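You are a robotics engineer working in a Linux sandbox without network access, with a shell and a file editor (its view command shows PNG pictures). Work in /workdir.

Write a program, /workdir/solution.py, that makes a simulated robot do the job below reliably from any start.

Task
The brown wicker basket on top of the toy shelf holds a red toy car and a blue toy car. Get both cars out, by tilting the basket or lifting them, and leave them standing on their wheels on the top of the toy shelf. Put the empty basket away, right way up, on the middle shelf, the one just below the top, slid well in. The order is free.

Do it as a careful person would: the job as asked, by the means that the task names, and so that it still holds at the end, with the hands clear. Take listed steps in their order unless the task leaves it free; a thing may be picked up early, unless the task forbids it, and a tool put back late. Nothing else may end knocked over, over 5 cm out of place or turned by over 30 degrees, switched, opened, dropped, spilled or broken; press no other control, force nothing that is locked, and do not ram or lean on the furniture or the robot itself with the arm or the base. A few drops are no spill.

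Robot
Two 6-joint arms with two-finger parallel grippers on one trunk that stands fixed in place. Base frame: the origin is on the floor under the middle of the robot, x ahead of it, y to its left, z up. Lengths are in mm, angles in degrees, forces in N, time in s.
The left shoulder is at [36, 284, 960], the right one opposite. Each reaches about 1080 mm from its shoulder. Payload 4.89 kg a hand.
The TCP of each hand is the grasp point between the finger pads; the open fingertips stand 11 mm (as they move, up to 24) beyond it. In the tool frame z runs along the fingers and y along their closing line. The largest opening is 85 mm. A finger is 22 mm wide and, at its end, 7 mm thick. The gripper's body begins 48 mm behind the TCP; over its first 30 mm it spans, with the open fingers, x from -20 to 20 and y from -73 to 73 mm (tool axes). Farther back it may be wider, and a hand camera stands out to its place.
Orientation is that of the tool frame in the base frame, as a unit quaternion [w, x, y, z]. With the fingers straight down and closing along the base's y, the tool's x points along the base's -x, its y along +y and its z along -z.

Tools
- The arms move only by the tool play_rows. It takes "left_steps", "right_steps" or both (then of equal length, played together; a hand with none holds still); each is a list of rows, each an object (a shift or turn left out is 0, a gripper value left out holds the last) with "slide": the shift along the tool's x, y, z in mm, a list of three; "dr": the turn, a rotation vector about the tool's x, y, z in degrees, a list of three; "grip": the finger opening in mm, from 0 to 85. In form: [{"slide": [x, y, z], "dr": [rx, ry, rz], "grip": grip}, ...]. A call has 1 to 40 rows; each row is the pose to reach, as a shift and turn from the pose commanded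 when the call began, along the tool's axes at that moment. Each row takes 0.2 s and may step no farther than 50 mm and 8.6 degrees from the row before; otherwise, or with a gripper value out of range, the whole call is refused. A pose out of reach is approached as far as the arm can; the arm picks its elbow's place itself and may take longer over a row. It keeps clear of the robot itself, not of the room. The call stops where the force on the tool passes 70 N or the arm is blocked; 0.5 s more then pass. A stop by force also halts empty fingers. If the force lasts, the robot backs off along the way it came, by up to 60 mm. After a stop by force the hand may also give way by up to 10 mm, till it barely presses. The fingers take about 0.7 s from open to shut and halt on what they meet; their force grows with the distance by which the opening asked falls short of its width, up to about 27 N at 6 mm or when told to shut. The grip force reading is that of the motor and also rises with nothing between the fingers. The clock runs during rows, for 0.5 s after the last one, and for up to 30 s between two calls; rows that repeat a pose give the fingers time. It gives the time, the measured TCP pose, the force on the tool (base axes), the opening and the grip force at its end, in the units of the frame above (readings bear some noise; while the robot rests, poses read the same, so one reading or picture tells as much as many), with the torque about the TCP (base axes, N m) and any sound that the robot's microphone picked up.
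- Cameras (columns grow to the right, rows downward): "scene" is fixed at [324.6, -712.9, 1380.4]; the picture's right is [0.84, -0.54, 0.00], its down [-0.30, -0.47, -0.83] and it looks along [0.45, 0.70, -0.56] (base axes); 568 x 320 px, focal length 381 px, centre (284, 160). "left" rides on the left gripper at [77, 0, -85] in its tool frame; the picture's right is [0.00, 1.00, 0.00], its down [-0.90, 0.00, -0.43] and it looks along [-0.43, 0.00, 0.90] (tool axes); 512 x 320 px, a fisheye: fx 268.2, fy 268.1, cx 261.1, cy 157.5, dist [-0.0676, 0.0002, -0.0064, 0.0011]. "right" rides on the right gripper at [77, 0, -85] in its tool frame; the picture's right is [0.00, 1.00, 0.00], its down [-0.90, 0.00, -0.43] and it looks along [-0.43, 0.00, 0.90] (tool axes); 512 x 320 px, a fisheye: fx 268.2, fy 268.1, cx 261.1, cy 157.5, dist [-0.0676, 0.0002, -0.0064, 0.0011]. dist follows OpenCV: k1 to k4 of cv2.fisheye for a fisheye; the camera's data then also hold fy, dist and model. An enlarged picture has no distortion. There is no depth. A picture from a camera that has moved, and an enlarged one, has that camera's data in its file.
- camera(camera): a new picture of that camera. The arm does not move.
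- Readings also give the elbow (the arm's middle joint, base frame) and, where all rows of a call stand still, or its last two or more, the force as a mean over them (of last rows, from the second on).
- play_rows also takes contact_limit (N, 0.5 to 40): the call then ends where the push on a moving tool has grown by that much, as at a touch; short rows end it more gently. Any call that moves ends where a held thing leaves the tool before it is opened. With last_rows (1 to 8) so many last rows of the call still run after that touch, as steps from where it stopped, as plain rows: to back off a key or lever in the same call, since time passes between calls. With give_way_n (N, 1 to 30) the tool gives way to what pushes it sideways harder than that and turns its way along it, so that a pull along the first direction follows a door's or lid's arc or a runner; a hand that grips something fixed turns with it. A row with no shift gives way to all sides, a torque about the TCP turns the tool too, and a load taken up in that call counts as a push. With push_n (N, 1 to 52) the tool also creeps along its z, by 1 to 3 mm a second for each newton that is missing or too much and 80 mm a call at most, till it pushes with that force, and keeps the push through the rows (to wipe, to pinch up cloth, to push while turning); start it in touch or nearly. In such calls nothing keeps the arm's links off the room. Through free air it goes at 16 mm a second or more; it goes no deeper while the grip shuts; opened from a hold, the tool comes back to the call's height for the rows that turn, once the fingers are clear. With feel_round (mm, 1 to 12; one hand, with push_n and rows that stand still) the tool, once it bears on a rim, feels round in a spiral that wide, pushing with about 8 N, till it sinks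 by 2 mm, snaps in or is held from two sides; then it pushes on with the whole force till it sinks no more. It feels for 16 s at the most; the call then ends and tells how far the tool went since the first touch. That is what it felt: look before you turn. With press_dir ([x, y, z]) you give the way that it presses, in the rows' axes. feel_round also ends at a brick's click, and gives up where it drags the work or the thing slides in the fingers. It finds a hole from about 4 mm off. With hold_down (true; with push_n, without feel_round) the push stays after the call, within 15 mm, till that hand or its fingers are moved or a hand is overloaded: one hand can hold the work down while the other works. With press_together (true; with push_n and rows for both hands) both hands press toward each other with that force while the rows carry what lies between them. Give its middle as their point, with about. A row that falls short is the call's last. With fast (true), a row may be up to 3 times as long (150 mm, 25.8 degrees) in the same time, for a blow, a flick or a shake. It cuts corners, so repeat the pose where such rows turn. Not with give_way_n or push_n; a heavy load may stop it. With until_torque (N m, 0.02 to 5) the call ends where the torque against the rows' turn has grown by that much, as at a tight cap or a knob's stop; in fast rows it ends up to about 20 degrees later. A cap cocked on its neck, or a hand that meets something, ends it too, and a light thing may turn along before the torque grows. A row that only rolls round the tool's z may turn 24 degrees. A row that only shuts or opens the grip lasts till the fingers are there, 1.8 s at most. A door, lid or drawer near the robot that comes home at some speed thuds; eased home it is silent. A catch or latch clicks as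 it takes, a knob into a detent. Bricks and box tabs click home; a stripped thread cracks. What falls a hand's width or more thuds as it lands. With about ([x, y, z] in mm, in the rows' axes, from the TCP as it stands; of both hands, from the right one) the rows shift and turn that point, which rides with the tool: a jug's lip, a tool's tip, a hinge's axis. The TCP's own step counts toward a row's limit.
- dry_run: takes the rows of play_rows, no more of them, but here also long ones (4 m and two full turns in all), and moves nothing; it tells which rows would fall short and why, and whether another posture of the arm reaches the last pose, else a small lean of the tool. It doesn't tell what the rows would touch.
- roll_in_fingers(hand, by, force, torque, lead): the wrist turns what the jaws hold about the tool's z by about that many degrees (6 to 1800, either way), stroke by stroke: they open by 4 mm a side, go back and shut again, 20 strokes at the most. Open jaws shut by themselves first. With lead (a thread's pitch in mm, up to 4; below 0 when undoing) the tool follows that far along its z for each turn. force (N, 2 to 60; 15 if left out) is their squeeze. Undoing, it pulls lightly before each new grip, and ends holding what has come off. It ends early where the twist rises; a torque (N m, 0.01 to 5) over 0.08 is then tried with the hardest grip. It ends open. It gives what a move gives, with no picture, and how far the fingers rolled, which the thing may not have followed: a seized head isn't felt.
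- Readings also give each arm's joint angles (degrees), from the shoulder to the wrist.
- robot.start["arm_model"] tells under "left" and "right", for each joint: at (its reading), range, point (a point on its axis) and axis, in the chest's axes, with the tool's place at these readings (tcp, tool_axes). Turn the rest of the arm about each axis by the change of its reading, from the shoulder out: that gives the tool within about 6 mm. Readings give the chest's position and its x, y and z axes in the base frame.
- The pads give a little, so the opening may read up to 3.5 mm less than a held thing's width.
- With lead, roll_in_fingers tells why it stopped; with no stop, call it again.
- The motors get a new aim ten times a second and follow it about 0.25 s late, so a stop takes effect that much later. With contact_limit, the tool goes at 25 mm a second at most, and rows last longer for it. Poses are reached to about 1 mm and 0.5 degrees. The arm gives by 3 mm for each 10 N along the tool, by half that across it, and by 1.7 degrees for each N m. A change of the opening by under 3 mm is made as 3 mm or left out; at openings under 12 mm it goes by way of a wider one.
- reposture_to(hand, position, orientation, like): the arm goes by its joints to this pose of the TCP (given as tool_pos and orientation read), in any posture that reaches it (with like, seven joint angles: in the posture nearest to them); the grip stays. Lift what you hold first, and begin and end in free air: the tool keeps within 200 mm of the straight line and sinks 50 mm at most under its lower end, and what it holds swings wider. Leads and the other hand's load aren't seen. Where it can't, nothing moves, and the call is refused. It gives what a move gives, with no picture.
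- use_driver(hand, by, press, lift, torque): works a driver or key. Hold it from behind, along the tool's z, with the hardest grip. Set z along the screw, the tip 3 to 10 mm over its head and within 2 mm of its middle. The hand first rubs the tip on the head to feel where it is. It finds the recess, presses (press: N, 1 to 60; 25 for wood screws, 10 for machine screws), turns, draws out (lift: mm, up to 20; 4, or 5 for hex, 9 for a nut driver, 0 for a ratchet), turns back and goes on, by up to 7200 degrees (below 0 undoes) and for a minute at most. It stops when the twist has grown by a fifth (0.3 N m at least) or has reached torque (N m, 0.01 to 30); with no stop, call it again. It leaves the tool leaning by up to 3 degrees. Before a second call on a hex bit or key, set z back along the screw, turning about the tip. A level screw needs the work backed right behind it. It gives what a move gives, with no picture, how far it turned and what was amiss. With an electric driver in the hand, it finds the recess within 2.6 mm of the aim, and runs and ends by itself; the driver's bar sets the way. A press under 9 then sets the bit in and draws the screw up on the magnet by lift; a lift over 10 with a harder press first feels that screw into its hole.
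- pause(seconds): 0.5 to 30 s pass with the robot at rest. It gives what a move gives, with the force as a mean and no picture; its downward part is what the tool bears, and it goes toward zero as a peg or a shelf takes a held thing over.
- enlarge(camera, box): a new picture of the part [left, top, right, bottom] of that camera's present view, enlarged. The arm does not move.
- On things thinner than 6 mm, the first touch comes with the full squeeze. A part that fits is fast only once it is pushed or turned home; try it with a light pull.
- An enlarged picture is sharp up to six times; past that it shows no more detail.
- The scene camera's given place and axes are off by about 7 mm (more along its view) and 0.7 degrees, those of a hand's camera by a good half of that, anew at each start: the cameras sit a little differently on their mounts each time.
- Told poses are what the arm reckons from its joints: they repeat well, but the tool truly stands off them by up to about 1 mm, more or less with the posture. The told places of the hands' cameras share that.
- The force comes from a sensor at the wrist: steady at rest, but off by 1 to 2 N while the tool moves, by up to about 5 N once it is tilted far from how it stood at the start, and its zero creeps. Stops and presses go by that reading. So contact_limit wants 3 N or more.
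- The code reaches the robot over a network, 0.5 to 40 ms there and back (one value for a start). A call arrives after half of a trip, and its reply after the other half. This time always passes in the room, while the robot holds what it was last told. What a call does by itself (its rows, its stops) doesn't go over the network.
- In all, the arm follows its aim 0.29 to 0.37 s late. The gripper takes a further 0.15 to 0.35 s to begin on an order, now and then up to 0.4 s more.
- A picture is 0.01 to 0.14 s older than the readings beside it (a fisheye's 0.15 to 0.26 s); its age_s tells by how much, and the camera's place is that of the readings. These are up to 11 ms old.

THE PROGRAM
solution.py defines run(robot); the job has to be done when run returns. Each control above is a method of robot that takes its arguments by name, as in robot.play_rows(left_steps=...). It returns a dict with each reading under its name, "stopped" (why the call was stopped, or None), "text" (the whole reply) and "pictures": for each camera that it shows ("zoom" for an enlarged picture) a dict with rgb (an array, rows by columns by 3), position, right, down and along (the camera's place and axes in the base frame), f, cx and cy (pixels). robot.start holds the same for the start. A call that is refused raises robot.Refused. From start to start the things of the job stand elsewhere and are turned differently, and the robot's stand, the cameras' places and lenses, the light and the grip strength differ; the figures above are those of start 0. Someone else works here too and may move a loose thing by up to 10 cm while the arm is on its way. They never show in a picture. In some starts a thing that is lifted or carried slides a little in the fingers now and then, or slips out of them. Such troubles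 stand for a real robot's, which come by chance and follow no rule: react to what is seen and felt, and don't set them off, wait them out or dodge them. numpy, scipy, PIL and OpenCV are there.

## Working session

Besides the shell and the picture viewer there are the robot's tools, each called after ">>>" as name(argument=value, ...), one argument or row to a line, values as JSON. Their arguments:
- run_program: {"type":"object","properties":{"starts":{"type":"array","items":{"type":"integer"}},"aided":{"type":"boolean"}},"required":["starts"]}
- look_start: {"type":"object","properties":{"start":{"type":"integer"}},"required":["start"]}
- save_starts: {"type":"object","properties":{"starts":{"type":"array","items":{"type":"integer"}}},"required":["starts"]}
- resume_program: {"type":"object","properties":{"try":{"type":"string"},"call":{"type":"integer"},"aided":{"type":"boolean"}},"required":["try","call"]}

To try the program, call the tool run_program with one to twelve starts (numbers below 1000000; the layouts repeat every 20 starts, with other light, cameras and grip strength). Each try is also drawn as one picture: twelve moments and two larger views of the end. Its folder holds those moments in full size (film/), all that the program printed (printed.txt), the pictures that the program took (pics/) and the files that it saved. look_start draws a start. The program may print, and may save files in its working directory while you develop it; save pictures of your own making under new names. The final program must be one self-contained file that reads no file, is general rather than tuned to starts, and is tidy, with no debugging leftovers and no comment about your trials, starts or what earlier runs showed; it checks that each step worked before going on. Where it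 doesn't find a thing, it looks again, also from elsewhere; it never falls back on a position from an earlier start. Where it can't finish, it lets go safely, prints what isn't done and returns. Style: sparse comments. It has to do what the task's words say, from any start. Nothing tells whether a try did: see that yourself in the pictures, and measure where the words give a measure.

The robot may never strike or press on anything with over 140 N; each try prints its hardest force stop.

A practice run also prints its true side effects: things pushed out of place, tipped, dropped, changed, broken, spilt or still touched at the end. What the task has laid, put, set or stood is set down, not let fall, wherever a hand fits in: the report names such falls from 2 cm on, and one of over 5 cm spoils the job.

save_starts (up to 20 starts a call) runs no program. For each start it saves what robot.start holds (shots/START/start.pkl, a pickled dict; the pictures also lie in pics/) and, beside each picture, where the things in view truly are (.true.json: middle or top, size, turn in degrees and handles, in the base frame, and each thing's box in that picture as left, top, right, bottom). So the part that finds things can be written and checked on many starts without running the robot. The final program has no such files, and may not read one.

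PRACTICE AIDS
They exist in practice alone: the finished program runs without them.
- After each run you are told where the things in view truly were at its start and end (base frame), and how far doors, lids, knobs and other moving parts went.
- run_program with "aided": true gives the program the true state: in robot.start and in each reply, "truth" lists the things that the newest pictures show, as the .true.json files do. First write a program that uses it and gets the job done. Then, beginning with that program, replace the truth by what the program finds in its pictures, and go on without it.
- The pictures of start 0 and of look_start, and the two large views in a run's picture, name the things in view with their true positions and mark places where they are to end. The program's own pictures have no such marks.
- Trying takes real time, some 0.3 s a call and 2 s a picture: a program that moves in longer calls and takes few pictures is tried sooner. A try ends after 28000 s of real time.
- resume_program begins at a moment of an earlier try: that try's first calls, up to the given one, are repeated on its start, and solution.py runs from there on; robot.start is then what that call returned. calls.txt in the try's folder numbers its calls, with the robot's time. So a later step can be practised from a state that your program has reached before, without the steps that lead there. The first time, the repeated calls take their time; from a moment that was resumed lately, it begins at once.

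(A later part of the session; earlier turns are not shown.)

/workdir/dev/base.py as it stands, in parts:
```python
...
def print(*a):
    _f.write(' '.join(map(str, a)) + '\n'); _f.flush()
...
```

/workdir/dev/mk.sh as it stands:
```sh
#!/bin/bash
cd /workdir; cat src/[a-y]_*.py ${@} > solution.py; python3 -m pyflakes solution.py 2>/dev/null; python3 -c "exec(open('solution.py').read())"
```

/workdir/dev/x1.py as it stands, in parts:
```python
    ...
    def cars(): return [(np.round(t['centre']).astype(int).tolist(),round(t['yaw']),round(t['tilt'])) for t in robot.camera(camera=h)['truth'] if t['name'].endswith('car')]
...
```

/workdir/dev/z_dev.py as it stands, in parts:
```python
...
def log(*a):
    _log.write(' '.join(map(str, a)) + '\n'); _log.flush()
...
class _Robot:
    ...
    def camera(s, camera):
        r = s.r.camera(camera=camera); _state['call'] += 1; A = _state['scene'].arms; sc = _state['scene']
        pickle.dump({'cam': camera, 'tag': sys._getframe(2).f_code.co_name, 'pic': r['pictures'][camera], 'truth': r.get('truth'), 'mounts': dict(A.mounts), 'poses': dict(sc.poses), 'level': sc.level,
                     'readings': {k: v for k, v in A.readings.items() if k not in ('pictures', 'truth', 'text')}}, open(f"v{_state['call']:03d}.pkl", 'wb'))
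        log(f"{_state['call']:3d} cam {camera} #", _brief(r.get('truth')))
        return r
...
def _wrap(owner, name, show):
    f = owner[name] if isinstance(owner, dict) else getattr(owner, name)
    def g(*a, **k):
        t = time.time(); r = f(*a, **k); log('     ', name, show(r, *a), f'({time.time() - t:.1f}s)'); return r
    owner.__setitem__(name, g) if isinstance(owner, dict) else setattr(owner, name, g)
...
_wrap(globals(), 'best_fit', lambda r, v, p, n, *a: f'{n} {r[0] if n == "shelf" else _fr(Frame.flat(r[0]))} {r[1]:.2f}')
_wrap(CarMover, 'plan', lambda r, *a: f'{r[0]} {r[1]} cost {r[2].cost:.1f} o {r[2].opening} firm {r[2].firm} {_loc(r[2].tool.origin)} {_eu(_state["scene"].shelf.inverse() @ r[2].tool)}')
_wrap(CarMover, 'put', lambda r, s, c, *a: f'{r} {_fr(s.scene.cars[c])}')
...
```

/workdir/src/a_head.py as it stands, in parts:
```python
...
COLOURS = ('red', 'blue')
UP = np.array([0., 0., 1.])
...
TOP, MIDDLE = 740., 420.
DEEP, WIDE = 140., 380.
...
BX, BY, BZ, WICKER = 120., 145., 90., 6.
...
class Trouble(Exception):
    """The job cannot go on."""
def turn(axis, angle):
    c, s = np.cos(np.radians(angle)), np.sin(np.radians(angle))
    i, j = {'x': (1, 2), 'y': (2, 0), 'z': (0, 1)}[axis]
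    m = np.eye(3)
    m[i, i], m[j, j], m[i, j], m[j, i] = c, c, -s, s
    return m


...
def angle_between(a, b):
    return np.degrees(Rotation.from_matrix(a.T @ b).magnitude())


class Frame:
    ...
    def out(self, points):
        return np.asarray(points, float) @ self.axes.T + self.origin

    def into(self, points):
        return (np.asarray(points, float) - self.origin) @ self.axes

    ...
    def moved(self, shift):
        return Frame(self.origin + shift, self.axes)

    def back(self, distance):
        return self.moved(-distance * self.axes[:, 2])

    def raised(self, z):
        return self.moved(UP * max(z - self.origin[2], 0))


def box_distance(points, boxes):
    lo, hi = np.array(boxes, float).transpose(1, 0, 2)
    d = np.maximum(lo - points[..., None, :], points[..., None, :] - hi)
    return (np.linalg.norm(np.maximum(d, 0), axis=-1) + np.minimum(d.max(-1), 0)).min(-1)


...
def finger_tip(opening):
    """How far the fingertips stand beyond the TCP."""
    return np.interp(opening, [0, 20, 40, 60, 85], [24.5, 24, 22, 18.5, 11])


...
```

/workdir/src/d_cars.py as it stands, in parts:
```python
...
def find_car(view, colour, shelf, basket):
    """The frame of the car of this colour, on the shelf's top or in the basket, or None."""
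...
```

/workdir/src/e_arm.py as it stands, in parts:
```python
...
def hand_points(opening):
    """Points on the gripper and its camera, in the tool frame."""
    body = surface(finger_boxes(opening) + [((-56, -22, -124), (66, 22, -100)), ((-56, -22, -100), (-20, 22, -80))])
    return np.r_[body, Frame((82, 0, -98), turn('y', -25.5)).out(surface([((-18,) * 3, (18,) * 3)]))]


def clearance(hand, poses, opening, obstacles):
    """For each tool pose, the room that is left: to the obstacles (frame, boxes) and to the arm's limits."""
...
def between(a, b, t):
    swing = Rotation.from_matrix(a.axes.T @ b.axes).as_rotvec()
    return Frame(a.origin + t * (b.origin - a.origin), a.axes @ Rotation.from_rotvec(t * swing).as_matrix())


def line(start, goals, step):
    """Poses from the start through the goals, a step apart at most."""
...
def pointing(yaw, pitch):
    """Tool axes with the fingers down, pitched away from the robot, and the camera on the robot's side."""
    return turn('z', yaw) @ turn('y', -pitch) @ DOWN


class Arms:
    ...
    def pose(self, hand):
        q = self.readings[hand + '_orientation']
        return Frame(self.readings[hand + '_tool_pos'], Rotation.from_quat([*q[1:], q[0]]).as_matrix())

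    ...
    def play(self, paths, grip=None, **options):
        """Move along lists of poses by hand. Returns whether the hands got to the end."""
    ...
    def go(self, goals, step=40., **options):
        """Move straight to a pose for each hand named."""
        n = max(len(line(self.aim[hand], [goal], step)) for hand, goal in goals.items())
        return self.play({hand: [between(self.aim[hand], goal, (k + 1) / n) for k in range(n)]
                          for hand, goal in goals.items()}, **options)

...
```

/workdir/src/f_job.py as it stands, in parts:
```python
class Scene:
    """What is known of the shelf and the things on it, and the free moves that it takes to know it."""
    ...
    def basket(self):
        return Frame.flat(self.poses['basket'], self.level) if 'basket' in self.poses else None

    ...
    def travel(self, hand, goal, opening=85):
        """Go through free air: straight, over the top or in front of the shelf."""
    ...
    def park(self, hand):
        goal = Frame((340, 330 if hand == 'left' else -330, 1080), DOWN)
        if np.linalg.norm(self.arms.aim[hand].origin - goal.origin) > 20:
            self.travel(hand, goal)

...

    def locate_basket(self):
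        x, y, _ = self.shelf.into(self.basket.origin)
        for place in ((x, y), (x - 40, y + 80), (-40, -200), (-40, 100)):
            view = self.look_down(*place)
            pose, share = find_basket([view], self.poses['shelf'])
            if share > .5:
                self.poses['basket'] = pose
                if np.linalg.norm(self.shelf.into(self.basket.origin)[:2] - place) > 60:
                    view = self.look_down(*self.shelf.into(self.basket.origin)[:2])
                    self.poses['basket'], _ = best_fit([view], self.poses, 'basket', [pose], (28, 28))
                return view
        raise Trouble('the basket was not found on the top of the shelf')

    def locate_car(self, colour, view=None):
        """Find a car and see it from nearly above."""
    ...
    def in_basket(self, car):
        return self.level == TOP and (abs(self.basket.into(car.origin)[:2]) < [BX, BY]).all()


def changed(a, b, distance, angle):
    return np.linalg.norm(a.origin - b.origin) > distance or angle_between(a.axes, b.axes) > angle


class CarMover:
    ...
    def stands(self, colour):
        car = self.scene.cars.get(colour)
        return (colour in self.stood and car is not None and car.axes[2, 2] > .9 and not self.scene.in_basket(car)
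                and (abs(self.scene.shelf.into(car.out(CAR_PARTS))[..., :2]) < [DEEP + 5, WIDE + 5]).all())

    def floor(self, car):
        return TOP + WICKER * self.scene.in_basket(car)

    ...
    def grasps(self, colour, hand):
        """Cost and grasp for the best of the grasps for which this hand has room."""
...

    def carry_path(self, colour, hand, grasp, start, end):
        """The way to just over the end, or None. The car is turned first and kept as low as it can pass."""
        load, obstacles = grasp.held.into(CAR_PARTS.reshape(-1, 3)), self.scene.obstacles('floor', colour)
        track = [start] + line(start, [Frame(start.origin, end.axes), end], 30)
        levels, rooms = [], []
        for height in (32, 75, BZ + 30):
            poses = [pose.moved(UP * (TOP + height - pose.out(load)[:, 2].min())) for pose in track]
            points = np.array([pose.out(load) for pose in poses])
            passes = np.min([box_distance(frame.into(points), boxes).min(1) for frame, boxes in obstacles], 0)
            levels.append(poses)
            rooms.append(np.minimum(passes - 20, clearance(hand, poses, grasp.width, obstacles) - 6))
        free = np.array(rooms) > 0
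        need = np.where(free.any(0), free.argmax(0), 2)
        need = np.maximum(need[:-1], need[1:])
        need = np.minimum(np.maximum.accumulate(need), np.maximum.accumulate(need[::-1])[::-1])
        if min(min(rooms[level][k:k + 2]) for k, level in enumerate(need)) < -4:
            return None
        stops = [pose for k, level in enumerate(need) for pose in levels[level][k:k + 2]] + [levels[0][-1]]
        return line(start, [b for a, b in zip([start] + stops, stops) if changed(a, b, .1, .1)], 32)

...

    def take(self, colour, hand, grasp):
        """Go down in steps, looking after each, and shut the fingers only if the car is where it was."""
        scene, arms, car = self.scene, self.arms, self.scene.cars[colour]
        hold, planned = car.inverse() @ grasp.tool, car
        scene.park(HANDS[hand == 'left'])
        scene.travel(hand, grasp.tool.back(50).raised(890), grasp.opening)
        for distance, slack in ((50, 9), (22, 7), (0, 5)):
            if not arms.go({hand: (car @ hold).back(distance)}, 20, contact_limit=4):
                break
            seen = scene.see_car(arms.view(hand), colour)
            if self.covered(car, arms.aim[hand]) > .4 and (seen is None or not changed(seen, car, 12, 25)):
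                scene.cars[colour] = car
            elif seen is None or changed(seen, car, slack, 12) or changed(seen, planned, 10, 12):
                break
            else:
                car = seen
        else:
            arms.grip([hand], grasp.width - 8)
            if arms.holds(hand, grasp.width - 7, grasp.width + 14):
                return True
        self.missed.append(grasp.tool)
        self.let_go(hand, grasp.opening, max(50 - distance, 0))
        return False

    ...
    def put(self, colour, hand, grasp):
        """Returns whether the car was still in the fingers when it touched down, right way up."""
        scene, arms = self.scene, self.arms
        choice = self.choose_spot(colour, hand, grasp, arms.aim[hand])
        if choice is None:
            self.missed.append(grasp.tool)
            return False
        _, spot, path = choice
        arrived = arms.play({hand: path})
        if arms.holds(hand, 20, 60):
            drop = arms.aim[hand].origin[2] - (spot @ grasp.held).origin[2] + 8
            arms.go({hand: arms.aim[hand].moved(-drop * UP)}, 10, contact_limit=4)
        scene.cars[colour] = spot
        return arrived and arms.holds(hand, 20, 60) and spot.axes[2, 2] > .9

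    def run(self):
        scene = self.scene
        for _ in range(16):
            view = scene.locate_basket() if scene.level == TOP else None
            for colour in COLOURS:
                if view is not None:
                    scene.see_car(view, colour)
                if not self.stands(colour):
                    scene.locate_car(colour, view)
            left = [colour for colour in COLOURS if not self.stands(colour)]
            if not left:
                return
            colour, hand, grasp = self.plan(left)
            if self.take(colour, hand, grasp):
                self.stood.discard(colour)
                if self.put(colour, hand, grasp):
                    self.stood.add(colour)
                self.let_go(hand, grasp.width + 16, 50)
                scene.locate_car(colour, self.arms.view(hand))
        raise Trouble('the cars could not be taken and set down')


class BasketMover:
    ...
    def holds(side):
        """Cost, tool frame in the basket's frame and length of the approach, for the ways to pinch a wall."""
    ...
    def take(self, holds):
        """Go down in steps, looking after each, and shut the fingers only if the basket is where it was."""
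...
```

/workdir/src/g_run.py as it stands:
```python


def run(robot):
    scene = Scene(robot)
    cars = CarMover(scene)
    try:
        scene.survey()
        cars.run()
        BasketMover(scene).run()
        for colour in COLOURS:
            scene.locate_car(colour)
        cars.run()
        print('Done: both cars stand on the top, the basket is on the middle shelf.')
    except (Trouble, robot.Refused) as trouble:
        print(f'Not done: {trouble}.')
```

```bash
cd /workdir && python3 - <<'E'
s=open('src/f_job.py').read()
a=s.index("    def carry_path("); b=s.index("    def take(self, colour, hand, grasp):")
new='''    def carry_path(self, colour, hand, grasp, track):
        """The way along a track to just over its end, with the car as low as it can pass, or None."""
        load, obstacles = grasp.held.into(CAR_PARTS.reshape(-1, 3)), self.scene.obstacles('floor', colour)
        levels = [[pose.moved(UP * (TOP + height - pose.out(load)[:, 2].min())) for pose in track] for height in (32, 75, BZ + 30)]
        if clearance(hand, levels[0], 0, []).min() < 2:
            return None
        rooms = []
        for poses in levels:
            points = np.array([pose.out(load) for pose in poses])
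            passes = np.min([box_distance(frame.into(points), boxes).min(1) for frame, boxes in obstacles], 0)
            rooms.append(np.minimum(passes - 20, clearance(hand, poses, grasp.width, obstacles) - 6))
        free = np.array(rooms) > 0
        need = np.where(free.any(0), free.argmax(0), 2)
        need = np.maximum(need[:-1], need[1:])
        need = np.minimum(np.maximum.accumulate(need), np.maximum.accumulate(need[::-1])[::-1])
        if min(min(rooms[level][k:k + 2]) for k, level in enumerate(need)) < -4:
            return None
        stops = [pose for k, level in enumerate(need) for pose in levels[level][k:k + 2]] + [levels[0][-1]]
        return line(track[0], [b for a, b in zip([track[0]] + stops, stops) if changed(a, b, .1, .1)], 32)

    def tracks(self, start, end):
        """Ways to carry a car: turned first, and then kept back from the shelf's front edge if that can be done."""
        shelf, turned = self.scene.shelf, Frame(start.origin, end.axes)
        half = between(turned, end, .5)
        bow = min(15 - shelf.into(half.origin)[0], .3 * np.linalg.norm(end.origin - start.origin) - 30)
        for shift in (bow, bow / 2) * (bow > 10) + (0,):
            yield [start] + line(start, [turned, half.moved(shift * shelf.axes[:, 0]), end], 30)

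    def choose_spot(self, colour, hand, grasp, start, limit=np.inf):
        """Cost, frame and way for the best place that the hand can bring the car to, or None."""
        spots = [spot for spot in self.spots(colour, grasp) if spot[0] < limit]
        if not spots:
            return None
        obstacles, opening, blocked = self.scene.obstacles('floor', colour), grasp.width + 16, []
        tools = [spot @ grasp.held for _, spot in spots]
        reach = np.minimum(clearance(hand, tools, 85, []), clearance(hand, [t.raised(880) for t in tools], 85, []))
        for k in np.flatnonzero(reach > 8)[:300]:
            tool, (cost, spot) = tools[k], spots[k]
            if sum(angle_between(tool.axes, axes) < 5 for axes in blocked) > 1:
                continue
            poses = [tool, tool.back(50), tool.moved(50 * UP), tool.raised(880)]
            above_floor = tool.out(hand_points(opening))[:, 2].min() > self.floor(spot) + 1
            if above_floor and clearance(hand, poses, opening, obstacles).min() > 8:
                for track in self.tracks(start, tool):
                    path = self.carry_path(colour, hand, grasp, track)
                    if path is not None:
                        return cost, spot, path
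                blocked.append(tool.axes)
        return None

    def plan(self, colours):
        """The best (colour, hand, grasp), with the place to set the car down reckoned in."""
        options = [(cost + 4 * (hand == 'left'), colour, hand, grasp)
                   for colour in colours for hand in HANDS for cost, grasp in self.grasps(colour, hand)]
        best, least = None, np.inf
        for cost, colour, hand, grasp in sorted(options, key=lambda option: option[0]):
            choice = self.choose_spot(colour, hand, grasp, grasp.tool, (least - cost) / .3)
            if choice is not None:
                best, least = (colour, hand, grasp), cost + .3 * choice[0] - 1
        if best is None:
            raise Trouble('no way to take the ' + ' or the '.join(colours) + ' car')
        return best

'''
s=s[:a]+new+s[b:]
s=s.replace("(bow, bow / 2) * (bow > 10) + (0,)","(bow, bow / 2, 0) if bow > 10 else (0,)")
open('src/f_job.py','w').write(s)
s=open('src/a_head.py').read()
s=s.replace('''    lo, hi = np.array(boxes, float).transpose(1, 0, 2)
    d = np.maximum(lo - points[..., None, :], points[..., None, :] - hi)
    return (np.linalg.norm(np.maximum(d, 0), axis=-1) + np.minimum(d.max(-1), 0)).min(-1)
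''','''    """The distance from each point to the nearest box, below zero inside it."""
    axes, nearest = np.ascontiguousarray(np.moveaxis(points, -1, 0)), np.inf
    for lo, hi in boxes:
        x, y, z = (abs(p - (a + b) / 2) - (b - a) / 2 for p, a, b in zip(axes, lo, hi))
        outside = np.sqrt(sum(np.maximum(d, 0) ** 2 for d in (x, y, z)))
        nearest = np.minimum(nearest, outside + np.minimum(np.maximum(np.maximum(x, y), z), 0))
    return nearest
''')
open('src/a_head.py','w').write(s)
E
python3 -m cProfile -s cumtime dev/t19.py > /tmp/prof.txt; sed 's/|.*push//' /tmp/prof.txt | head -11 | cut -c1-800; grep -A28 ncalls /tmp/prof.txt | cut -c1-120
```

```text
0 [831 53 45.] [-57.3 -89.8] r r 64 [-0 0 0.] [-60 270.] 90 b r 64 [-0 -9 -0.] [ 0 150.] 90  27 -35.0 1.8
1 [760 -18 45.] [-40.3 -89.8] r r 64 [-0 0 0.] [-60 285.] 90 b r 64 [-0 0 0.] [ 15 150.] 90  27 -35.0 1.9
2 [725  0  0.] [-34 -90.] r r 64 [-0 0 12.] [-45 270.] 90 b r 64 [-0 0 0.] [ 0 150.] 90  24 -35.0 1.8
3 [ 725 -100  0.] [ -5 -126.] r r 64 [-0 0 0.] [-30 240.] 90 b r 64 [-0 0 0.] [ 15 120.] 90  24 -35.0 2.0
4 [725  0  0.] [ -5 -234.] r r 64 [-0 0 0.] [-30 135.] 90 b r 64 [-0 0 0.] [15 15.] 90  24 -35.0 2.1
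7 [725 -50  0.] [ -5 -179.] r r 64 [-0 0 0.] [-15 180.] 90 b r 64 [-0 0 0.] [15 60.] 90  24 -35.0 2.1
11 [831 53 45.] [-44.5 -89.8] r r 64 [-0 0 0.] [-60 285.] 90 b r 64 [ -0 -18 -0.] [ 0 150.] -90  27 -35.0 2.6
14 [ 725 -100  0.] [ -5 -138.] r r 64 [-0 0 0.] [-15 225.] 90 b r 64 [-0 0 0.] [ 15 105.] 90  24 -35.0 2.0
16 [831 53 45.] [-54.4 -89.8] r r 64 [-0 0 0.] [-60 270.] 90 b r 64 [-0 -9 -0.] [ 0 150.] 90  27 -35.0 1.8
(-57, -30, 798, 0) (-57, -30, 798, -7) (-57, -30, 798, -14) (-57, -30, 798, -21) (-57, -30, 798, -28) (-57, -30, 798, -35) (-57, -30, 798, -42) (-57, -30, 798, -48) (-57, -30, 798, -55) (-57, -30, 798, -62) (-57, -30, 798, -69) (-57, -30, 798, -76) (-57, -30, 798, -83) (-57, -30, 798, -90) (-57, -30, 828, -90) (-57, -30, 857, -90) (-57, -30, 886, -90) (-48, -5, 886, -90) (-38, 20, 886, -90) (-28, 45, 886, -90) (-18, 70, 886, -90) (-8, 95, 886, -90) (1, 120, 886, -90) (-9, 145, 886, -90) (-9, 145, 857, -90) (-9, 145, 828, -90) (-9, 145, 798, -90) (-19, 170, 798, -90) (-29, 195, 798, -90) (-40, 220, 798, -90) (-50, 245, 798, -90) (-60, 270, 798, -90)
(-57, -147, 806, 0) (-57, -147, 806, -7) (-57, -147, 806, -14) (-57, -147, 806, -21) (-57, -147, 806, -28) (-57, -147, 806, -35) (-57, -147, 805, -42) (-57, -147, 805, -49) (-57, -147, 805, -56) (-57, -147, 804, -62) (-57, -147, 804, -69) (-57, -147, 803, -76) (-57, -147, 803, -83) (-57, -147, 802, -90) (-53, -122, 802, -90) (-48, -97, 802, -90) (-43, -73, 802, -90) (-38, -48, 802, -90) (-33, -23, 802, -90) (-33, -23, 832, -90) (-33, -23, 861, -90) (-33, -23, 890, -90) (-29, 2, 890, -90) (-24, 26, 890, -90) (-19, 51, 890, -90) (-14, 76, 890, -90) (-10, 101, 890, -90) (-5, 125, 890, -90) (-5, 125, 861, -90) (-5, 125, 832, -90) (-5, 125, 802, -90) (0, 150, 802, -90)
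   ncalls  tottime  percall  cumtime  percall filename:lineno(function)
    517/1    0.005    0.000   18.475   18.475 {built-in method builtins.exec}
        1    0.013    0.013   18.475   18.475 t19.py:1(<module>)
       18    0.011    0.001   13.855    0.770 f_job.py:261(plan)
      442    0.095    0.000   10.212    0.023 f_job.py:239(choose_spot)
      442    0.708    0.002    7.470    0.017 f_job.py:181(spots)
     6856    0.998    0.000    6.629    0.001 e_arm.py:50(clearance)
    28220    1.838    0.000    5.710    0.000 a_head.py:89(box_distance)
       54    0.036    0.001    4.823    0.089 f_job.py:165(grasps)
   242375    0.833    0.000    3.820    0.000 d_cars.py:20(resting)
   522029    1.848    0.000    2.698    0.000 a_head.py:39(turn)
        9    0.004    0.000    2.544    0.283 f_job.py:383(plan)
   109889    0.509    0.000    2.071    0.000 {built-in method builtins.sum}
       36    0.019    0.001    2.007    0.056 f_job.py:369(options)
     8106    0.837    0.000    1.781    0.000 e_arm.py:3(arm_spheres)
110497/78085    0.140    0.000    1.579    0.000 {built-in method builtins.sorted}
      124    0.026    0.000    1.552    0.013 f_job.py:211(carry_path)
   435816    1.493    0.000    1.493    0.000 a_head.py:94(<genexpr>)
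   435816    1.077    0.000    1.484    0.000 a_head.py:93(<genexpr>)
     6966    0.117    0.000    1.247    0.000 d_cars.py:108(car_grasps)
       71    0.002    0.000    1.068    0.015 __init__.py:1(<module>)
    27012    0.287    0.000    0.960    0.000 numeric.py:1556(cross)
   403603    0.949    0.000    0.949    0.000 {method 'reduce' of 'numpy.ufunc' objects}
    31346    0.914    0.000    0.921    0.000 a_head.py:70(into)
   555618    0.675    0.000    0.911    0.000 _twodim_base_impl.py:176(eye)
   109256    0.228    0.000    0.858    0.000 numeric.py:1482(moveaxis)
   300843    0.093    0.000    0.747    0.000 {method 'min' of 'numpy.ndarray' objects}
   300843    0.061    0.000    0.654    0.000 _methods.py:45(_amin)
      625    0.095    0.000    0.531    0.001 e_arm.py:71(gap_between)
```

```bash
cd /workdir && dev/mk.sh dev/z_dev.py; cat > dev/sum.py <<'E'
# short summary of runs
import sys,glob,re
for r in sorted(glob.glob('runs/'+sys.argv[1]+'_*'),key=lambda r:int(r.split('start')[1])):
    L=open(r+'/log.txt').read().split('\n'); ev=[]
    for i,l in enumerate(L):
        if 'left the tool' in l or 'held thing' in l:
            nxt=next((m for m in L[i:] if ' cam ' in m),''); ev.append('SLIP@'+l.split()[0]+re.search(r'\[.*?\]',l)[0].replace('  ',' ')+' -> '+re.sub(' +',' ',nxt.split('#')[-1].split('; basket')[0]))
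        elif 'stopped' in l and 'changed by' not in l: ev.append('STOP '+l[:130])
        elif 'None (' in l: ev.append('none@'+next(m for m in L[i::-1] if ' cam ' in m).split()[0])
        elif 'Traceback' in l: ev.append('CRASH')
    pl=[l.split() for l in L if l.strip().startswith('plan') and 'cost' in l]
    print(r[5:],' '.join(p[1][0]+p[2][0].upper()+('' if 'True' in p else '*') for p in pl),'B%d'%sum(l.strip().startswith('plan') and 'cost' not in l for l in L),open(r+'/printed.txt').read().strip()[:4+60*('Done' not in open(r+'/printed.txt').read())],*ev,sep=' | ')
E
```

```text
(no output)
```

>>> run_program(
  starts=[1,4,5,6,7,24,25,27,0,2],
  aided=true,
)

```text
start 1: the program ran to its end; ended at 65 s after 39 calls; force stops 0; side effects: toy car tipped; toy car was dropped, not set down; toy car was let fall 6 cm into its place; picture: runs/016_start1/film.png
truly, at the start (base frame, mm): toy car middle [752.0, -68.0, 766.0], turned -45.0 degrees; toy shelf top shelf top [760.0, -18.0, 740.0], turned -45.0 degrees; toy car middle [837.0, -153.0, 766.0], turned -45.0 degrees; apple basket middle [795.0, -110.0, 785.0], turned 45.0 degrees; toy shelf second shelf top [760.0, -18.0, 420.0], turned -45.0 degrees; letter block middle [559.0, 245.0, 760.0], turned -22.0 degrees
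truly, at the end (base frame, mm): toy car middle [692.0, -119.0, 766.0], turned -120.0 degrees; toy shelf top shelf top [760.0, -18.0, 740.0], turned -45.0 degrees; toy car middle [610.0, 150.0, 760.0], turned -135.0 degrees; apple basket middle [794.0, -111.0, 785.0], turned 45.0 degrees; toy shelf second shelf top [760.0, -18.0, 420.0], turned -45.0 degrees; letter block middle [559.0, 245.0, 760.0], turned -22.0 degrees
Not done: no way to take the red car.

start 4: the program ran to its end; ended at 147 s after 82 calls; force stops 0; side effects: none; picture: runs/016_start4/film.png
truly, at the start (base frame, mm): toy car middle [720.0, -174.0, 766.0], turned -90.0 degrees; toy shelf top shelf top [725.0, 0.0, 740.0], turned -90.0 degrees; toy car middle [720.0, -294.0, 766.0], turned -90.0 degrees; apple basket middle [720.0, -234.0, 785.0], turned 0.0 degrees; letter block middle [806.0, 183.0, 760.0], turned -67.0 degrees
truly, at the end (base frame, mm): toy car middle [739.0, 4.0, 760.0], turned 0.0 degrees; toy shelf top shelf top [725.0, 0.0, 740.0], turned -90.0 degrees; toy car middle [710.0, 133.0, 760.0], turned -180.0 degrees; apple basket middle [746.0, -28.0, 465.0], turned 0.0 degrees; toy shelf second shelf top [725.0, 0.0, 420.0], turned -90.0 degrees; letter block middle [806.0, 183.0, 760.0], turned -67.0 degrees
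Done: both cars stand on the top, the basket is on the middle shelf.

start 5: the program ran to its end; ended at 187 s after 106 calls; force stops 0; side effects: none; picture: runs/016_start5/film.png
truly, at the start (base frame, mm): toy car middle [720.0, -156.0, 766.0], turned -90.0 degrees; toy shelf top shelf top [725.0, -50.0, 740.0], turned -90.0 degrees; toy car middle [720.0, -276.0, 766.0], turned -90.0 degrees; apple basket middle [720.0, -216.0, 785.0], turned 0.0 degrees; toy shelf second shelf top [725.0, -50.0, 420.0], turned -90.0 degrees; letter block middle [806.0, 202.0, 760.0], turned -67.0 degrees
truly, at the end (base frame, mm): toy car middle [707.0, 157.0, 760.0], turned -180.0 degrees; toy shelf top shelf top [725.0, -50.0, 740.0], turned -90.0 degrees; toy car middle [739.0, 23.0, 760.0], turned -180.0 degrees; apple basket middle [745.0, -157.0, 465.0], turned 1.0 degrees; toy shelf second shelf top [725.0, -50.0, 420.0], turned -90.0 degrees; letter block middle [806.0, 202.0, 760.0], turned -67.0 degrees
Done: both cars stand on the top, the basket is on the middle shelf.

start 6: the program ran to its end; ended at 134 s after 75 calls; force stops 0; side effects: none; picture: runs/016_start6/film.png
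truly, at the start (base frame, mm): toy car middle [720.0, -216.0, 766.0], turned -90.0 degrees; toy shelf top shelf top [725.0, -50.0, 740.0], turned -90.0 degrees; toy car middle [720.0, -336.0, 766.0], turned -90.0 degrees; apple basket middle [720.0, -276.0, 785.0], turned 0.0 degrees; family room light switch middle [867.0, 280.0, 1173.0], turned to 25.0 degrees (shut -25.0, open 25.0); letter block middle [806.0, 142.0, 760.0], turned -67.0 degrees
truly, at the end (base frame, mm): toy car middle [739.0, -40.0, 760.0], turned -180.0 degrees; toy shelf top shelf top [725.0, -50.0, 740.0], turned -90.0 degrees; toy car middle [709.0, 82.0, 760.0], turned -180.0 degrees; apple basket middle [746.0, -81.0, 465.0], turned 0.0 degrees; toy shelf second shelf top [725.0, -50.0, 420.0], turned -90.0 degrees; letter block middle [806.0, 142.0, 760.0], turned -67.0 degrees; family room light switch middle [867.0, 280.0, 1173.0], turned to 25.0 degrees (shut -25.0, open 25.0)
truly, parts that move: family room light switch turns from -25 (shut) to 25 (open) degrees: 25 at the start, 25 to 25 on the way, 25 at the end
Done: both cars stand on the top, the basket is on the middle shelf.

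start 7: the program ran to its end; ended at 171 s after 96 calls; force stops 0; side effects: none; picture: runs/016_start7/film.png
truly, at the start (base frame, mm): toy car middle [720.0, -169.0, 766.0], turned -90.0 degrees; toy shelf top shelf top [725.0, -50.0, 740.0], turned -90.0 degrees; toy car middle [720.0, -289.0, 766.0], turned -90.0 degrees; apple basket middle [720.0, -229.0, 785.0], turned 0.0 degrees; toy shelf second shelf top [725.0, -50.0, 420.0], turned -90.0 degrees; letter block middle [806.0, 189.0, 760.0], turned -67.0 degrees
truly, at the end (base frame, mm): toy car middle [711.0, 138.0, 760.0], turned 0.0 degrees; toy shelf top shelf top [725.0, -50.0, 740.0], turned -90.0 degrees; toy car middle [742.0, 8.0, 760.0], turned -180.0 degrees; apple basket middle [746.0, -84.0, 465.0], turned 0.0 degrees; toy shelf second shelf top [725.0, -50.0, 420.0], turned -90.0 degrees; letter block middle [806.0, 189.0, 760.0], turned -67.0 degrees
Done: both cars stand on the top, the basket is on the middle shelf.

start 24: the program ran to its end; ended at 208 s after 115 calls; force stops 0; side effects: none; picture: runs/016_start24/film.png
truly, at the start (base frame, mm): toy car middle [720.0, -174.0, 766.0], turned -90.0 degrees; toy shelf top shelf top [725.0, 0.0, 740.0], turned -90.0 degrees; toy car middle [720.0, -294.0, 766.0], turned -90.0 degrees; apple basket middle [720.0, -234.0, 785.0], turned 0.0 degrees; toy shelf second shelf top [725.0, 0.0, 420.0], turned -90.0 degrees; family room light switch middle [867.0, 330.0, 1173.0], turned to 25.0 degrees (shut -25.0, open 25.0); letter block middle [806.0, 183.0, 760.0], turned -67.0 degrees
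truly, at the end (base frame, mm): toy car middle [740.0, 12.0, 760.0], turned -180.0 degrees; toy shelf top shelf top [725.0, 0.0, 740.0], turned -90.0 degrees; toy car middle [710.0, 132.0, 760.0], turned -180.0 degrees; apple basket middle [746.0, -31.0, 465.0], turned 0.0 degrees; toy shelf second shelf top [725.0, 0.0, 420.0], turned -90.0 degrees; letter block middle [806.0, 183.0, 760.0], turned -67.0 degrees; family room light switch middle [867.0, 330.0, 1173.0], turned to 25.0 degrees (shut -25.0, open 25.0)
truly, parts that move: family room light switch turns from -25 (shut) to 25 (open) degrees: 25 at the start, 25 to 25 on the way, 25 at the end
Done: both cars stand on the top, the basket is on the middle shelf.

start 25: the program ran to its end; ended at 136 s after 75 calls; force stops 0; side effects: none; picture: runs/016_start25/film.png
truly, at the start (base frame, mm): toy car middle [720.0, -156.0, 766.0], turned -90.0 degrees; toy shelf top shelf top [725.0, -50.0, 740.0], turned -90.0 degrees; toy car middle [720.0, -276.0, 766.0], turned -90.0 degrees; apple basket middle [720.0, -216.0, 785.0], turned 0.0 degrees; family room light switch middle [867.0, 280.0, 1173.0], turned to 25.0 degrees (shut -25.0, open 25.0); letter block middle [806.0, 202.0, 760.0], turned -67.0 degrees
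truly, at the end (base frame, mm): toy car middle [742.0, 25.0, 760.0], turned 0.0 degrees; toy shelf top shelf top [725.0, -50.0, 740.0], turned -90.0 degrees; toy car middle [713.0, 145.0, 760.0], turned 0.0 degrees; apple basket middle [746.0, -79.0, 465.0], turned 0.0 degrees; toy shelf second shelf top [725.0, -50.0, 420.0], turned -90.0 degrees; family room light switch middle [867.0, 280.0, 1173.0], turned to 25.0 degrees (shut -25.0, open 25.0); letter block middle [806.0, 202.0, 760.0], turned -67.0 degrees
truly, parts that move: family room light switch turns from -25 (shut) to 25 (open) degrees: 25 at the start, 25 to 25 on the way, 25 at the end
Done: both cars stand on the top, the basket is on the middle shelf.

start 27: the program ran to its end; ended at 184 s after 107 calls; force stops 0; side effects: none; picture: runs/016_start27/film.png
truly, at the start (base frame, mm): toy car middle [720.0, -169.0, 766.0], turned -90.0 degrees; toy shelf top shelf top [725.0, -50.0, 740.0], turned -90.0 degrees; toy car middle [720.0, -289.0, 766.0], turned -90.0 degrees; apple basket middle [720.0, -229.0, 785.0], turned 0.0 degrees; family room light switch middle [867.0, 280.0, 1173.0], turned to 25.0 degrees (shut -25.0, open 25.0); letter block middle [806.0, 189.0, 760.0], turned -67.0 degrees
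truly, at the end (base frame, mm): toy car middle [740.0, 14.0, 760.0], turned 0.0 degrees; toy shelf top shelf top [725.0, -50.0, 740.0], turned -90.0 degrees; toy car middle [711.0, 146.0, 760.0], turned 0.0 degrees; apple basket middle [746.0, -161.0, 465.0], turned 0.0 degrees; family room light switch middle [867.0, 280.0, 1173.0], turned to 25.0 degrees (shut -25.0, open 25.0); letter block middle [806.0, 189.0, 760.0], turned -67.0 degrees
truly, parts that move: family room light switch turns from -25 (shut) to 25 (open) degrees: 25 at the start, 25 to 25 on the way, 25 at the end
Done: both cars stand on the top, the basket is on the middle shelf.

start 0: the program ran to its end; ended at 75 s after 42 calls; force stops 0; side effects: none; picture: runs/016_start0/film.png
truly, at the start (base frame, mm): toy car middle [812.0, -8.0, 766.0], turned -45.0 degrees; toy shelf top shelf top [831.0, 53.0, 740.0], turned -45.0 degrees; toy car middle [897.0, -93.0, 766.0], turned -45.0 degrees; apple basket middle [854.0, -51.0, 785.0], turned 45.0 degrees; toy shelf second shelf top [831.0, 53.0, 420.0], turned -45.0 degrees; letter block middle [619.0, 305.0, 760.0], turned -22.0 degrees
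truly, at the end (base frame, mm): toy car middle [674.0, 210.0, 760.0], turned -135.0 degrees; toy shelf top shelf top [831.0, 53.0, 740.0], turned -45.0 degrees; toy car middle [892.0, -72.0, 766.0], turned -46.0 degrees; apple basket middle [854.0, -51.0, 785.0], turned 45.0 degrees; toy shelf second shelf top [831.0, 53.0, 420.0], turned -45.0 degrees; letter block middle [619.0, 305.0, 760.0], turned -22.0 degrees
Not done: no way to take the blue car.

start 2: the program ran to its end; ended at 135 s after 75 calls; force stops 0; side effects: none; picture: runs/016_start2/film.png
truly, at the start (base frame, mm): toy car middle [691.0, -30.0, 766.0], turned -90.0 degrees; toy shelf top shelf top [725.0, 0.0, 740.0], turned -90.0 degrees; toy car middle [691.0, -150.0, 766.0], turned -90.0 degrees; apple basket middle [691.0, -90.0, 785.0], turned 0.0 degrees; family room light switch middle [867.0, 330.0, 1173.0], turned to 25.0 degrees (shut -25.0, open 25.0)
truly, at the end (base frame, mm): toy car middle [744.0, 152.0, 760.0], turned 0.0 degrees; toy shelf top shelf top [725.0, 0.0, 740.0], turned -90.0 degrees; toy car middle [684.0, 267.0, 760.0], turned -180.0 degrees; apple basket middle [746.0, -111.0, 465.0], turned 0.0 degrees; letter block middle [777.0, 328.0, 760.0], turned -67.0 degrees; family room light switch middle [867.0, 330.0, 1173.0], turned to 25.0 degrees (shut -25.0, open 25.0)
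truly, parts that move: family room light switch turns from -25 (shut) to 25 (open) degrees: 25 at the start, 25 to 25 on the way, 25 at the end
Done: both cars stand on the top, the basket is on the middle shelf.
```

```bash
cd /workdir && python3 dev/sum.py 016; for s in 1 0; do sed -n '/^ 1[4-9] \|^ 2[0-9] /,$p' runs/016_start$s/log.txt | sed 's/; basket.*//' | cut -c1-140 | tail -32; done
```

```text
016_start0 | rR bL* | B0 | Not done: no way to take the blue car.
016_start1 | bR rR | B0 | Not done: no way to take the red car. | SLIP@31[-37  7 886] ->  car [-119 -23 766] 105 t180; car [ 15 224 760] 90 t0
016_start2 | bR rR | B1 | Done | none@22 | none@37
016_start4 | bR rR rR | B1 | Done | none@22 | none@29 | none@44
016_start5 | rR rR rR bR | B1 | Done | SLIP@16[ -2 -81 887] ->  car [ 18 -125 769] -151 t115; car [ -5 -226 766] 180 t0 | none@68
016_start6 | bR rR | B1 | Done | none@22 | none@37
016_start7 | rR rR bR bR | B1 | Done | SLIP@16[ -2 -77 887] ->  car [ 24 -127 766] -152 t0; car [ -5 -238 766] -180 t0 | none@58
016_start24 | bR rR rR rR rR | B1 | Done | none@22 | SLIP@31[ -1 -144 887] ->  car [ -19 -180 769] 146 t115; car [-16 133 760] 90 t0 | none@36 | none@53 | none@62 | none@77
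016_start25 | bR rR | B1 | Done
016_start27 | bR rR rR rR rR | B1 | Done
      find_car blue [ 13 225 760] 92 roll 0 (0.1s)
 21 play r t41 [ -60  -88 1024] F [0 1 1] o 85.0 0 
 22 cam right # car [-41 -30 766] 180 t0; car [ 15 224 760] 90 t0
      best_fit basket [-36 -91   0] -1 roll 0 0.68 (0.2s)
      find_car red [-44 -30 766] 180 roll 0 (0.1s)
      find_car red [-44 -30 766] 180 roll 0 (0.1s)
      find_car blue [ 30 218 760] -125 roll 0 (0.1s)
      plan red right cost 1.5 o 64 firm True [-44 -30 772] [-0.  0.  0.] (0.4s)
 23 play r t44 [-46 -29 891] F [ 0 -1  1] o 64.0 0 
 24 play r t48 [-45 -30 823] F [0 0 0] o 64.0 0 
 25 cam right # car [-41 -30 766] 180 t0; car [ 15 224 760] 90 t0
      find_car red [-44 -30 766] -179 roll 0 (0.2s)
 26 play r t50 [-45 -30 795] F [0 0 1] o 64.0 0 
 27 cam right # car [-41 -30 766] 180 t0; car [ 15 224 760] 90 t0
      find_car red [-42 -30 766] 180 roll 0 (0.2s)
 28 play r t52 [-44 -31 772] F [ 1 -1  0] o 64.0 0 
 29 cam right # car [-41 -30 766] 180 t0; car [ 15 224 760] 90 t0
      find_car red [-42 -30 766] -179 roll 0 (0.3s)
 30 play r t54 [-44 -31 772] F [1 0 0] o 38.1 20 
 31 play r t58 [-37   7 886] F [0 0 0] o 28.3 0 stopped in row 19 (right hand): the held thing left the tool; the commanded
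      put False [-60 165 760] -90 roll 0 (8.0s)
 32 play r t59 [-36   7 886] F [ 0 -1  0] o 54.2 0 
 33 play r t61 [-37   7 936] F [1 0 0] o 54.2 0 
 34 cam right # car [-119  -23  766] 105 t180; car [ 15 224 760] 90 t0
      find_car red [-121  -21  766] 105 roll 180 (0.1s)
 35 play r t64 [ -55  -92 1024] F [0 0 0] o 85.0 0 
 36 cam right # car [-119  -23  766] 105 t180; car [ 15 224 760] 90 t0
      best_fit basket [-37 -91   0] 0 roll 0 0.72 (0.2s)
      find_car red [-117  -23  766] 105 roll 180 (0.1s)
      find_car red [-117  -23  766] 105 roll 180 (0.1s)
      find_car blue [ 33 218 760] -125 roll 0 (0.1s)
END car [-119  -23  766] 105 t180; car [ 15 224 760] 90 t0
      best_fit basket [-52 -90   0] -1 roll 0 0.72 (0.2s)
      find_car red [  4 208 760] -95 roll 0 (0.2s)
      find_car blue [ -59 -149  766] 176 roll 0 (0.2s)
      find_car blue [ -59 -149  766] 176 roll 0 (0.1s)
      plan blue left cost 24.9 o 72 firm False [ -46 -142  798] [86.  0. 24.] (0.3s)
 23 play r t46 [-618   77 1080] F [0 0 0] o 84.7 0 
 24 play l t51 [ -43 -121  889] F [0 0 1] o 72.4 0 
 25 play l t53 [ -43 -121  842] F [0 0 1] o 72.4 0 
 26 cam left # car [  0 223 760] 90 t0; car [ -57 -149  766] 180 t0
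      find_car blue [ -61 -148  766] 180 roll 0 (0.2s)
 27 play l t55 [ -47 -131  817] F [ 0 -1  1] o 72.4 0 
 28 cam left # car [  0 223 760] 90 t0; car [ -57 -149  766] 180 t0
      find_car blue [ -62 -148  766] 180 roll 0 (0.2s)
 29 play l t57 [ -47 -140  796] F [1 0 1] o 72.4 0 
 30 cam left # car [  0 223 760] 90 t0; car [ -57 -149  766] 180 t0
      find_car blue [ -62 -149  766] 179 roll 0 (0.2s)
 31 play l t59 [ -47 -140  797] F [0 0 2] o 44.8 26 
 32 play l t60 [ -38 -122  823] F [0 0 1] o 44.8 26 
 33 play l t62 [ -38 -122  802] F [0 0 2] o 44.8 26 stopped in row 4 (left hand): the force on the tool changed by as much as w
      put True [ -53 -130  766] 179 roll 0 (6.1s)
 34 play l t64 [ -38 -122  802] F [0 0 1] o 61.9 0 
 35 play l t65 [ -38 -101  890] F [0 0 1] o 61.9 0 
 36 cam left # car [  0 223 760] 90 t0; car [ -46 -131  766] 179 t0
      find_car blue [ -48 -129  766] 179 roll 0 (0.1s)
 37 play l t70 [-151  544 1079] F [0 0 0] o 84.7 0 
 38 play r t74 [ -99  -89 1019] F [0 0 0] o 84.7 0 
 39 cam right # car [  0 223 760] 90 t0; car [ -46 -131  766] 179 t0
      best_fit basket [-49 -89   0] -0 roll 0 0.69 (0.2s)
      find_car red [  4 210 760] -95 roll 0 (0.1s)
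      find_car blue [ -46 -129  766] 178 roll 0 (0.1s)
      find_car blue [ -46 -129  766] 178 roll 0 (0.1s)
END car [  0 223 760] 90 t0; car [ -46 -131  766] 179 t0
```

```bash
cd /workdir && python3 - <<'E'
s=open('src/f_job.py').read()
s=s.replace('''        """The best (colour, hand, grasp), with the place to set the car down reckoned in."""''','''        """The best (colour, hand, grasp), with the place to set the car down reckoned in, or None."""''')
s=s.replace('''        if best is None:
            raise Trouble('no way to take the ' + ' or the '.join(colours) + ' car')
        return best
''','''        return best

    def drag(self, colour):
        """Draw a car that no hand can take into the open, with the shut fingers pressed lightly on it."""
        scene, arms, car = self.scene, self.arms, self.scene.cars[colour]
        obstacles, body = scene.obstacles('floor', colour), car.out(CAR_PARTS.reshape(-1, 3))
        top = np.r_[car.out([-10, 0, 0])[:2], body[:, 2].max() - 4]
        middle = scene.basket.origin if scene.in_basket(car) else scene.shelf.origin
        shifts = []
        for angle, length in itertools.product(range(0, 360, 20), (30, 55)):
            shift = length * turn('z', angle)[:, 0]
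            space = [min(box_distance(f.into(body + t * shift), boxes).min() for f, boxes in obstacles) for t in (0, .5, 1)]
            if space[1] > min(space[0], 8) and (abs(scene.shelf.into(top + shift)[:2]) < [DEEP - 45, WIDE]).all():
                shifts.append((.5 * np.linalg.norm(top + shift - middle) - min(space[2], 50), shift))
        for _, shift in sorted(shifts, key=lambda s: s[0]):
            for pitch, hand, yaw in itertools.product((0, 15, 30), ('right', 'left'), (0, -45, 45, -90, 90, 180)):
                axes = turn('z', scene.shelf.yaw) @ turn('y', -pitch) @ pointing(yaw, 0)
                touch = Frame(top, axes).back(finger_tip(0))
                poses = [touch.moved(t * shift + z * UP) for t in (0, .5, 1) for z in (-6, 40, 110)]
                if clearance(hand, poses, 0, obstacles).min() > 4:
                    scene.park(HANDS[hand == 'left'])
                    scene.travel(hand, poses[2], 0)
                    arms.go({hand: poses[1]}, 25)
                    if not arms.go({hand: touch.moved(-14 * UP)}, 10, contact_limit=3):
                        arms.go({hand: arms.aim[hand].moved(shift)}, 8, push_n=5)
                    return arms.go({hand: arms.aim[hand].raised(900)}, 25)
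        raise Trouble(f'no way to take the {colour} car')
''')
s=s.replace('''        arrived = arms.play({hand: path})
''','''        lifted = int(np.argmax([round(pose.origin[2]) for pose in path])) + 1
        arrived = all(arms.play({hand: part}) and arms.holds(hand, 20, 60) for part in (path[:lifted], path[lifted:]) if part)
''')
a=s.index("            view = scene.locate_basket() if scene.level == TOP else None\n            for colour in COLOURS:"); b=s.index("                self.stood.discard(colour)")
s=s[:a]+'''            view = scene.locate_basket() if scene.level == TOP else None
            for colour in COLOURS:
                if not self.stands(colour) or view is None or scene.has_moved(view, colour):
                    scene.locate_car(colour, view)
            left = [colour for colour in COLOURS if not self.stands(colour)]
            if not left:
                return
            plan = self.plan(left)
            if plan is None:
                self.drag(left[attempt % len(left)])
            elif self.take(*plan):
                colour, hand, grasp = plan
'''+s[b:]
s=s.replace("for _ in range(16):","for attempt in range(18):")
s=s.replace('''    def locate_basket(self):''','''    def has_moved(self, view, colour):
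        car = find_car(view, colour, self.shelf, self.basket)
        return car is not None and changed(car, self.cars[colour], 35, 180)

    def locate_basket(self):''')
open('src/f_job.py','w').write(s)
s=open('src/g_run.py').read()
s=s.replace('''        for colour in COLOURS:
            scene.locate_car(colour)
''','')
open('src/g_run.py','w').write(s)
s=open('dev/z_dev.py').read()
s=s.replace("_wrap(CarMover, 'plan', lambda r, *a: f'","_wrap(CarMover, 'drag', lambda r, s, c: c)\n_wrap(CarMover, 'plan', lambda r, *a: r and f'")
s+='''

import os
if os.path.exists('/workdir/dev/resume.txt'):
    def _survey(s):
        d = pickle.load(open('/workdir/runs/' + open('/workdir/dev/resume.txt').read().strip(), 'rb'))
        s.poses, s.level = d['poses'], d['level']; s.arms.mounts.update(d['mounts']); s.clutter = d.get('clutter', [])
    Scene.survey = _survey
'''
s=s.replace("'level': sc.level,","'level': sc.level, 'clutter': sc.clutter,")
open('dev/z_dev.py','w').write(s)
s=open('dev/sum.py').read()
s=s.replace("        elif 'None (' in l: ev.append('none@'+next(m for m in L[i::-1] if ' cam ' in m).split()[0])\n","        elif l.strip().startswith('drag'): ev.append('DRAG')\n")
s=s.replace("and 'cost' not in l for","and 'cost' not in l and 'None' not in l for")
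open('dev/sum.py','w').write(s)
E
echo 016_start1/v036.pkl > dev/resume.txt; dev/mk.sh dev/z_dev.py; sed -n '35,37p' runs/016_start1/calls.txt
```

```text
35 64.0 s play_rows
36 64.0 s camera
37 65.4 s camera
```

>>> resume_program(
  try="016_start1",
  call=35,
  aided=true,
)

```text
start 1: the program ran to its end; ended at 299 s after 142 calls; force stops 0; side effects: toy car tipped; toy car was dropped, not set down; toy car was let fall 4 cm into its place; picture: runs/017_start1/film.png
truly, at the start (base frame, mm): toy car middle [752.0, -68.0, 766.0], turned -45.0 degrees; toy shelf top shelf top [760.0, -18.0, 740.0], turned -45.0 degrees; toy car middle [837.0, -153.0, 766.0], turned -45.0 degrees; apple basket middle [795.0, -110.0, 785.0], turned 45.0 degrees; toy shelf second shelf top [760.0, -18.0, 420.0], turned -45.0 degrees; letter block middle [559.0, 245.0, 760.0], turned -22.0 degrees
truly, at the end (base frame, mm): toy car middle [772.0, -104.0, 766.0], turned -120.0 degrees; toy shelf top shelf top [760.0, -18.0, 740.0], turned -45.0 degrees; toy car middle [529.0, 145.0, 760.0], turned -134.0 degrees; apple basket middle [795.0, -111.0, 785.0], turned 45.0 degrees; toy shelf second shelf top [760.0, -18.0, 420.0], turned -45.0 degrees; letter block middle [559.0, 245.0, 760.0], turned -22.0 degrees
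Not done: the cars could not be taken and set down.
```

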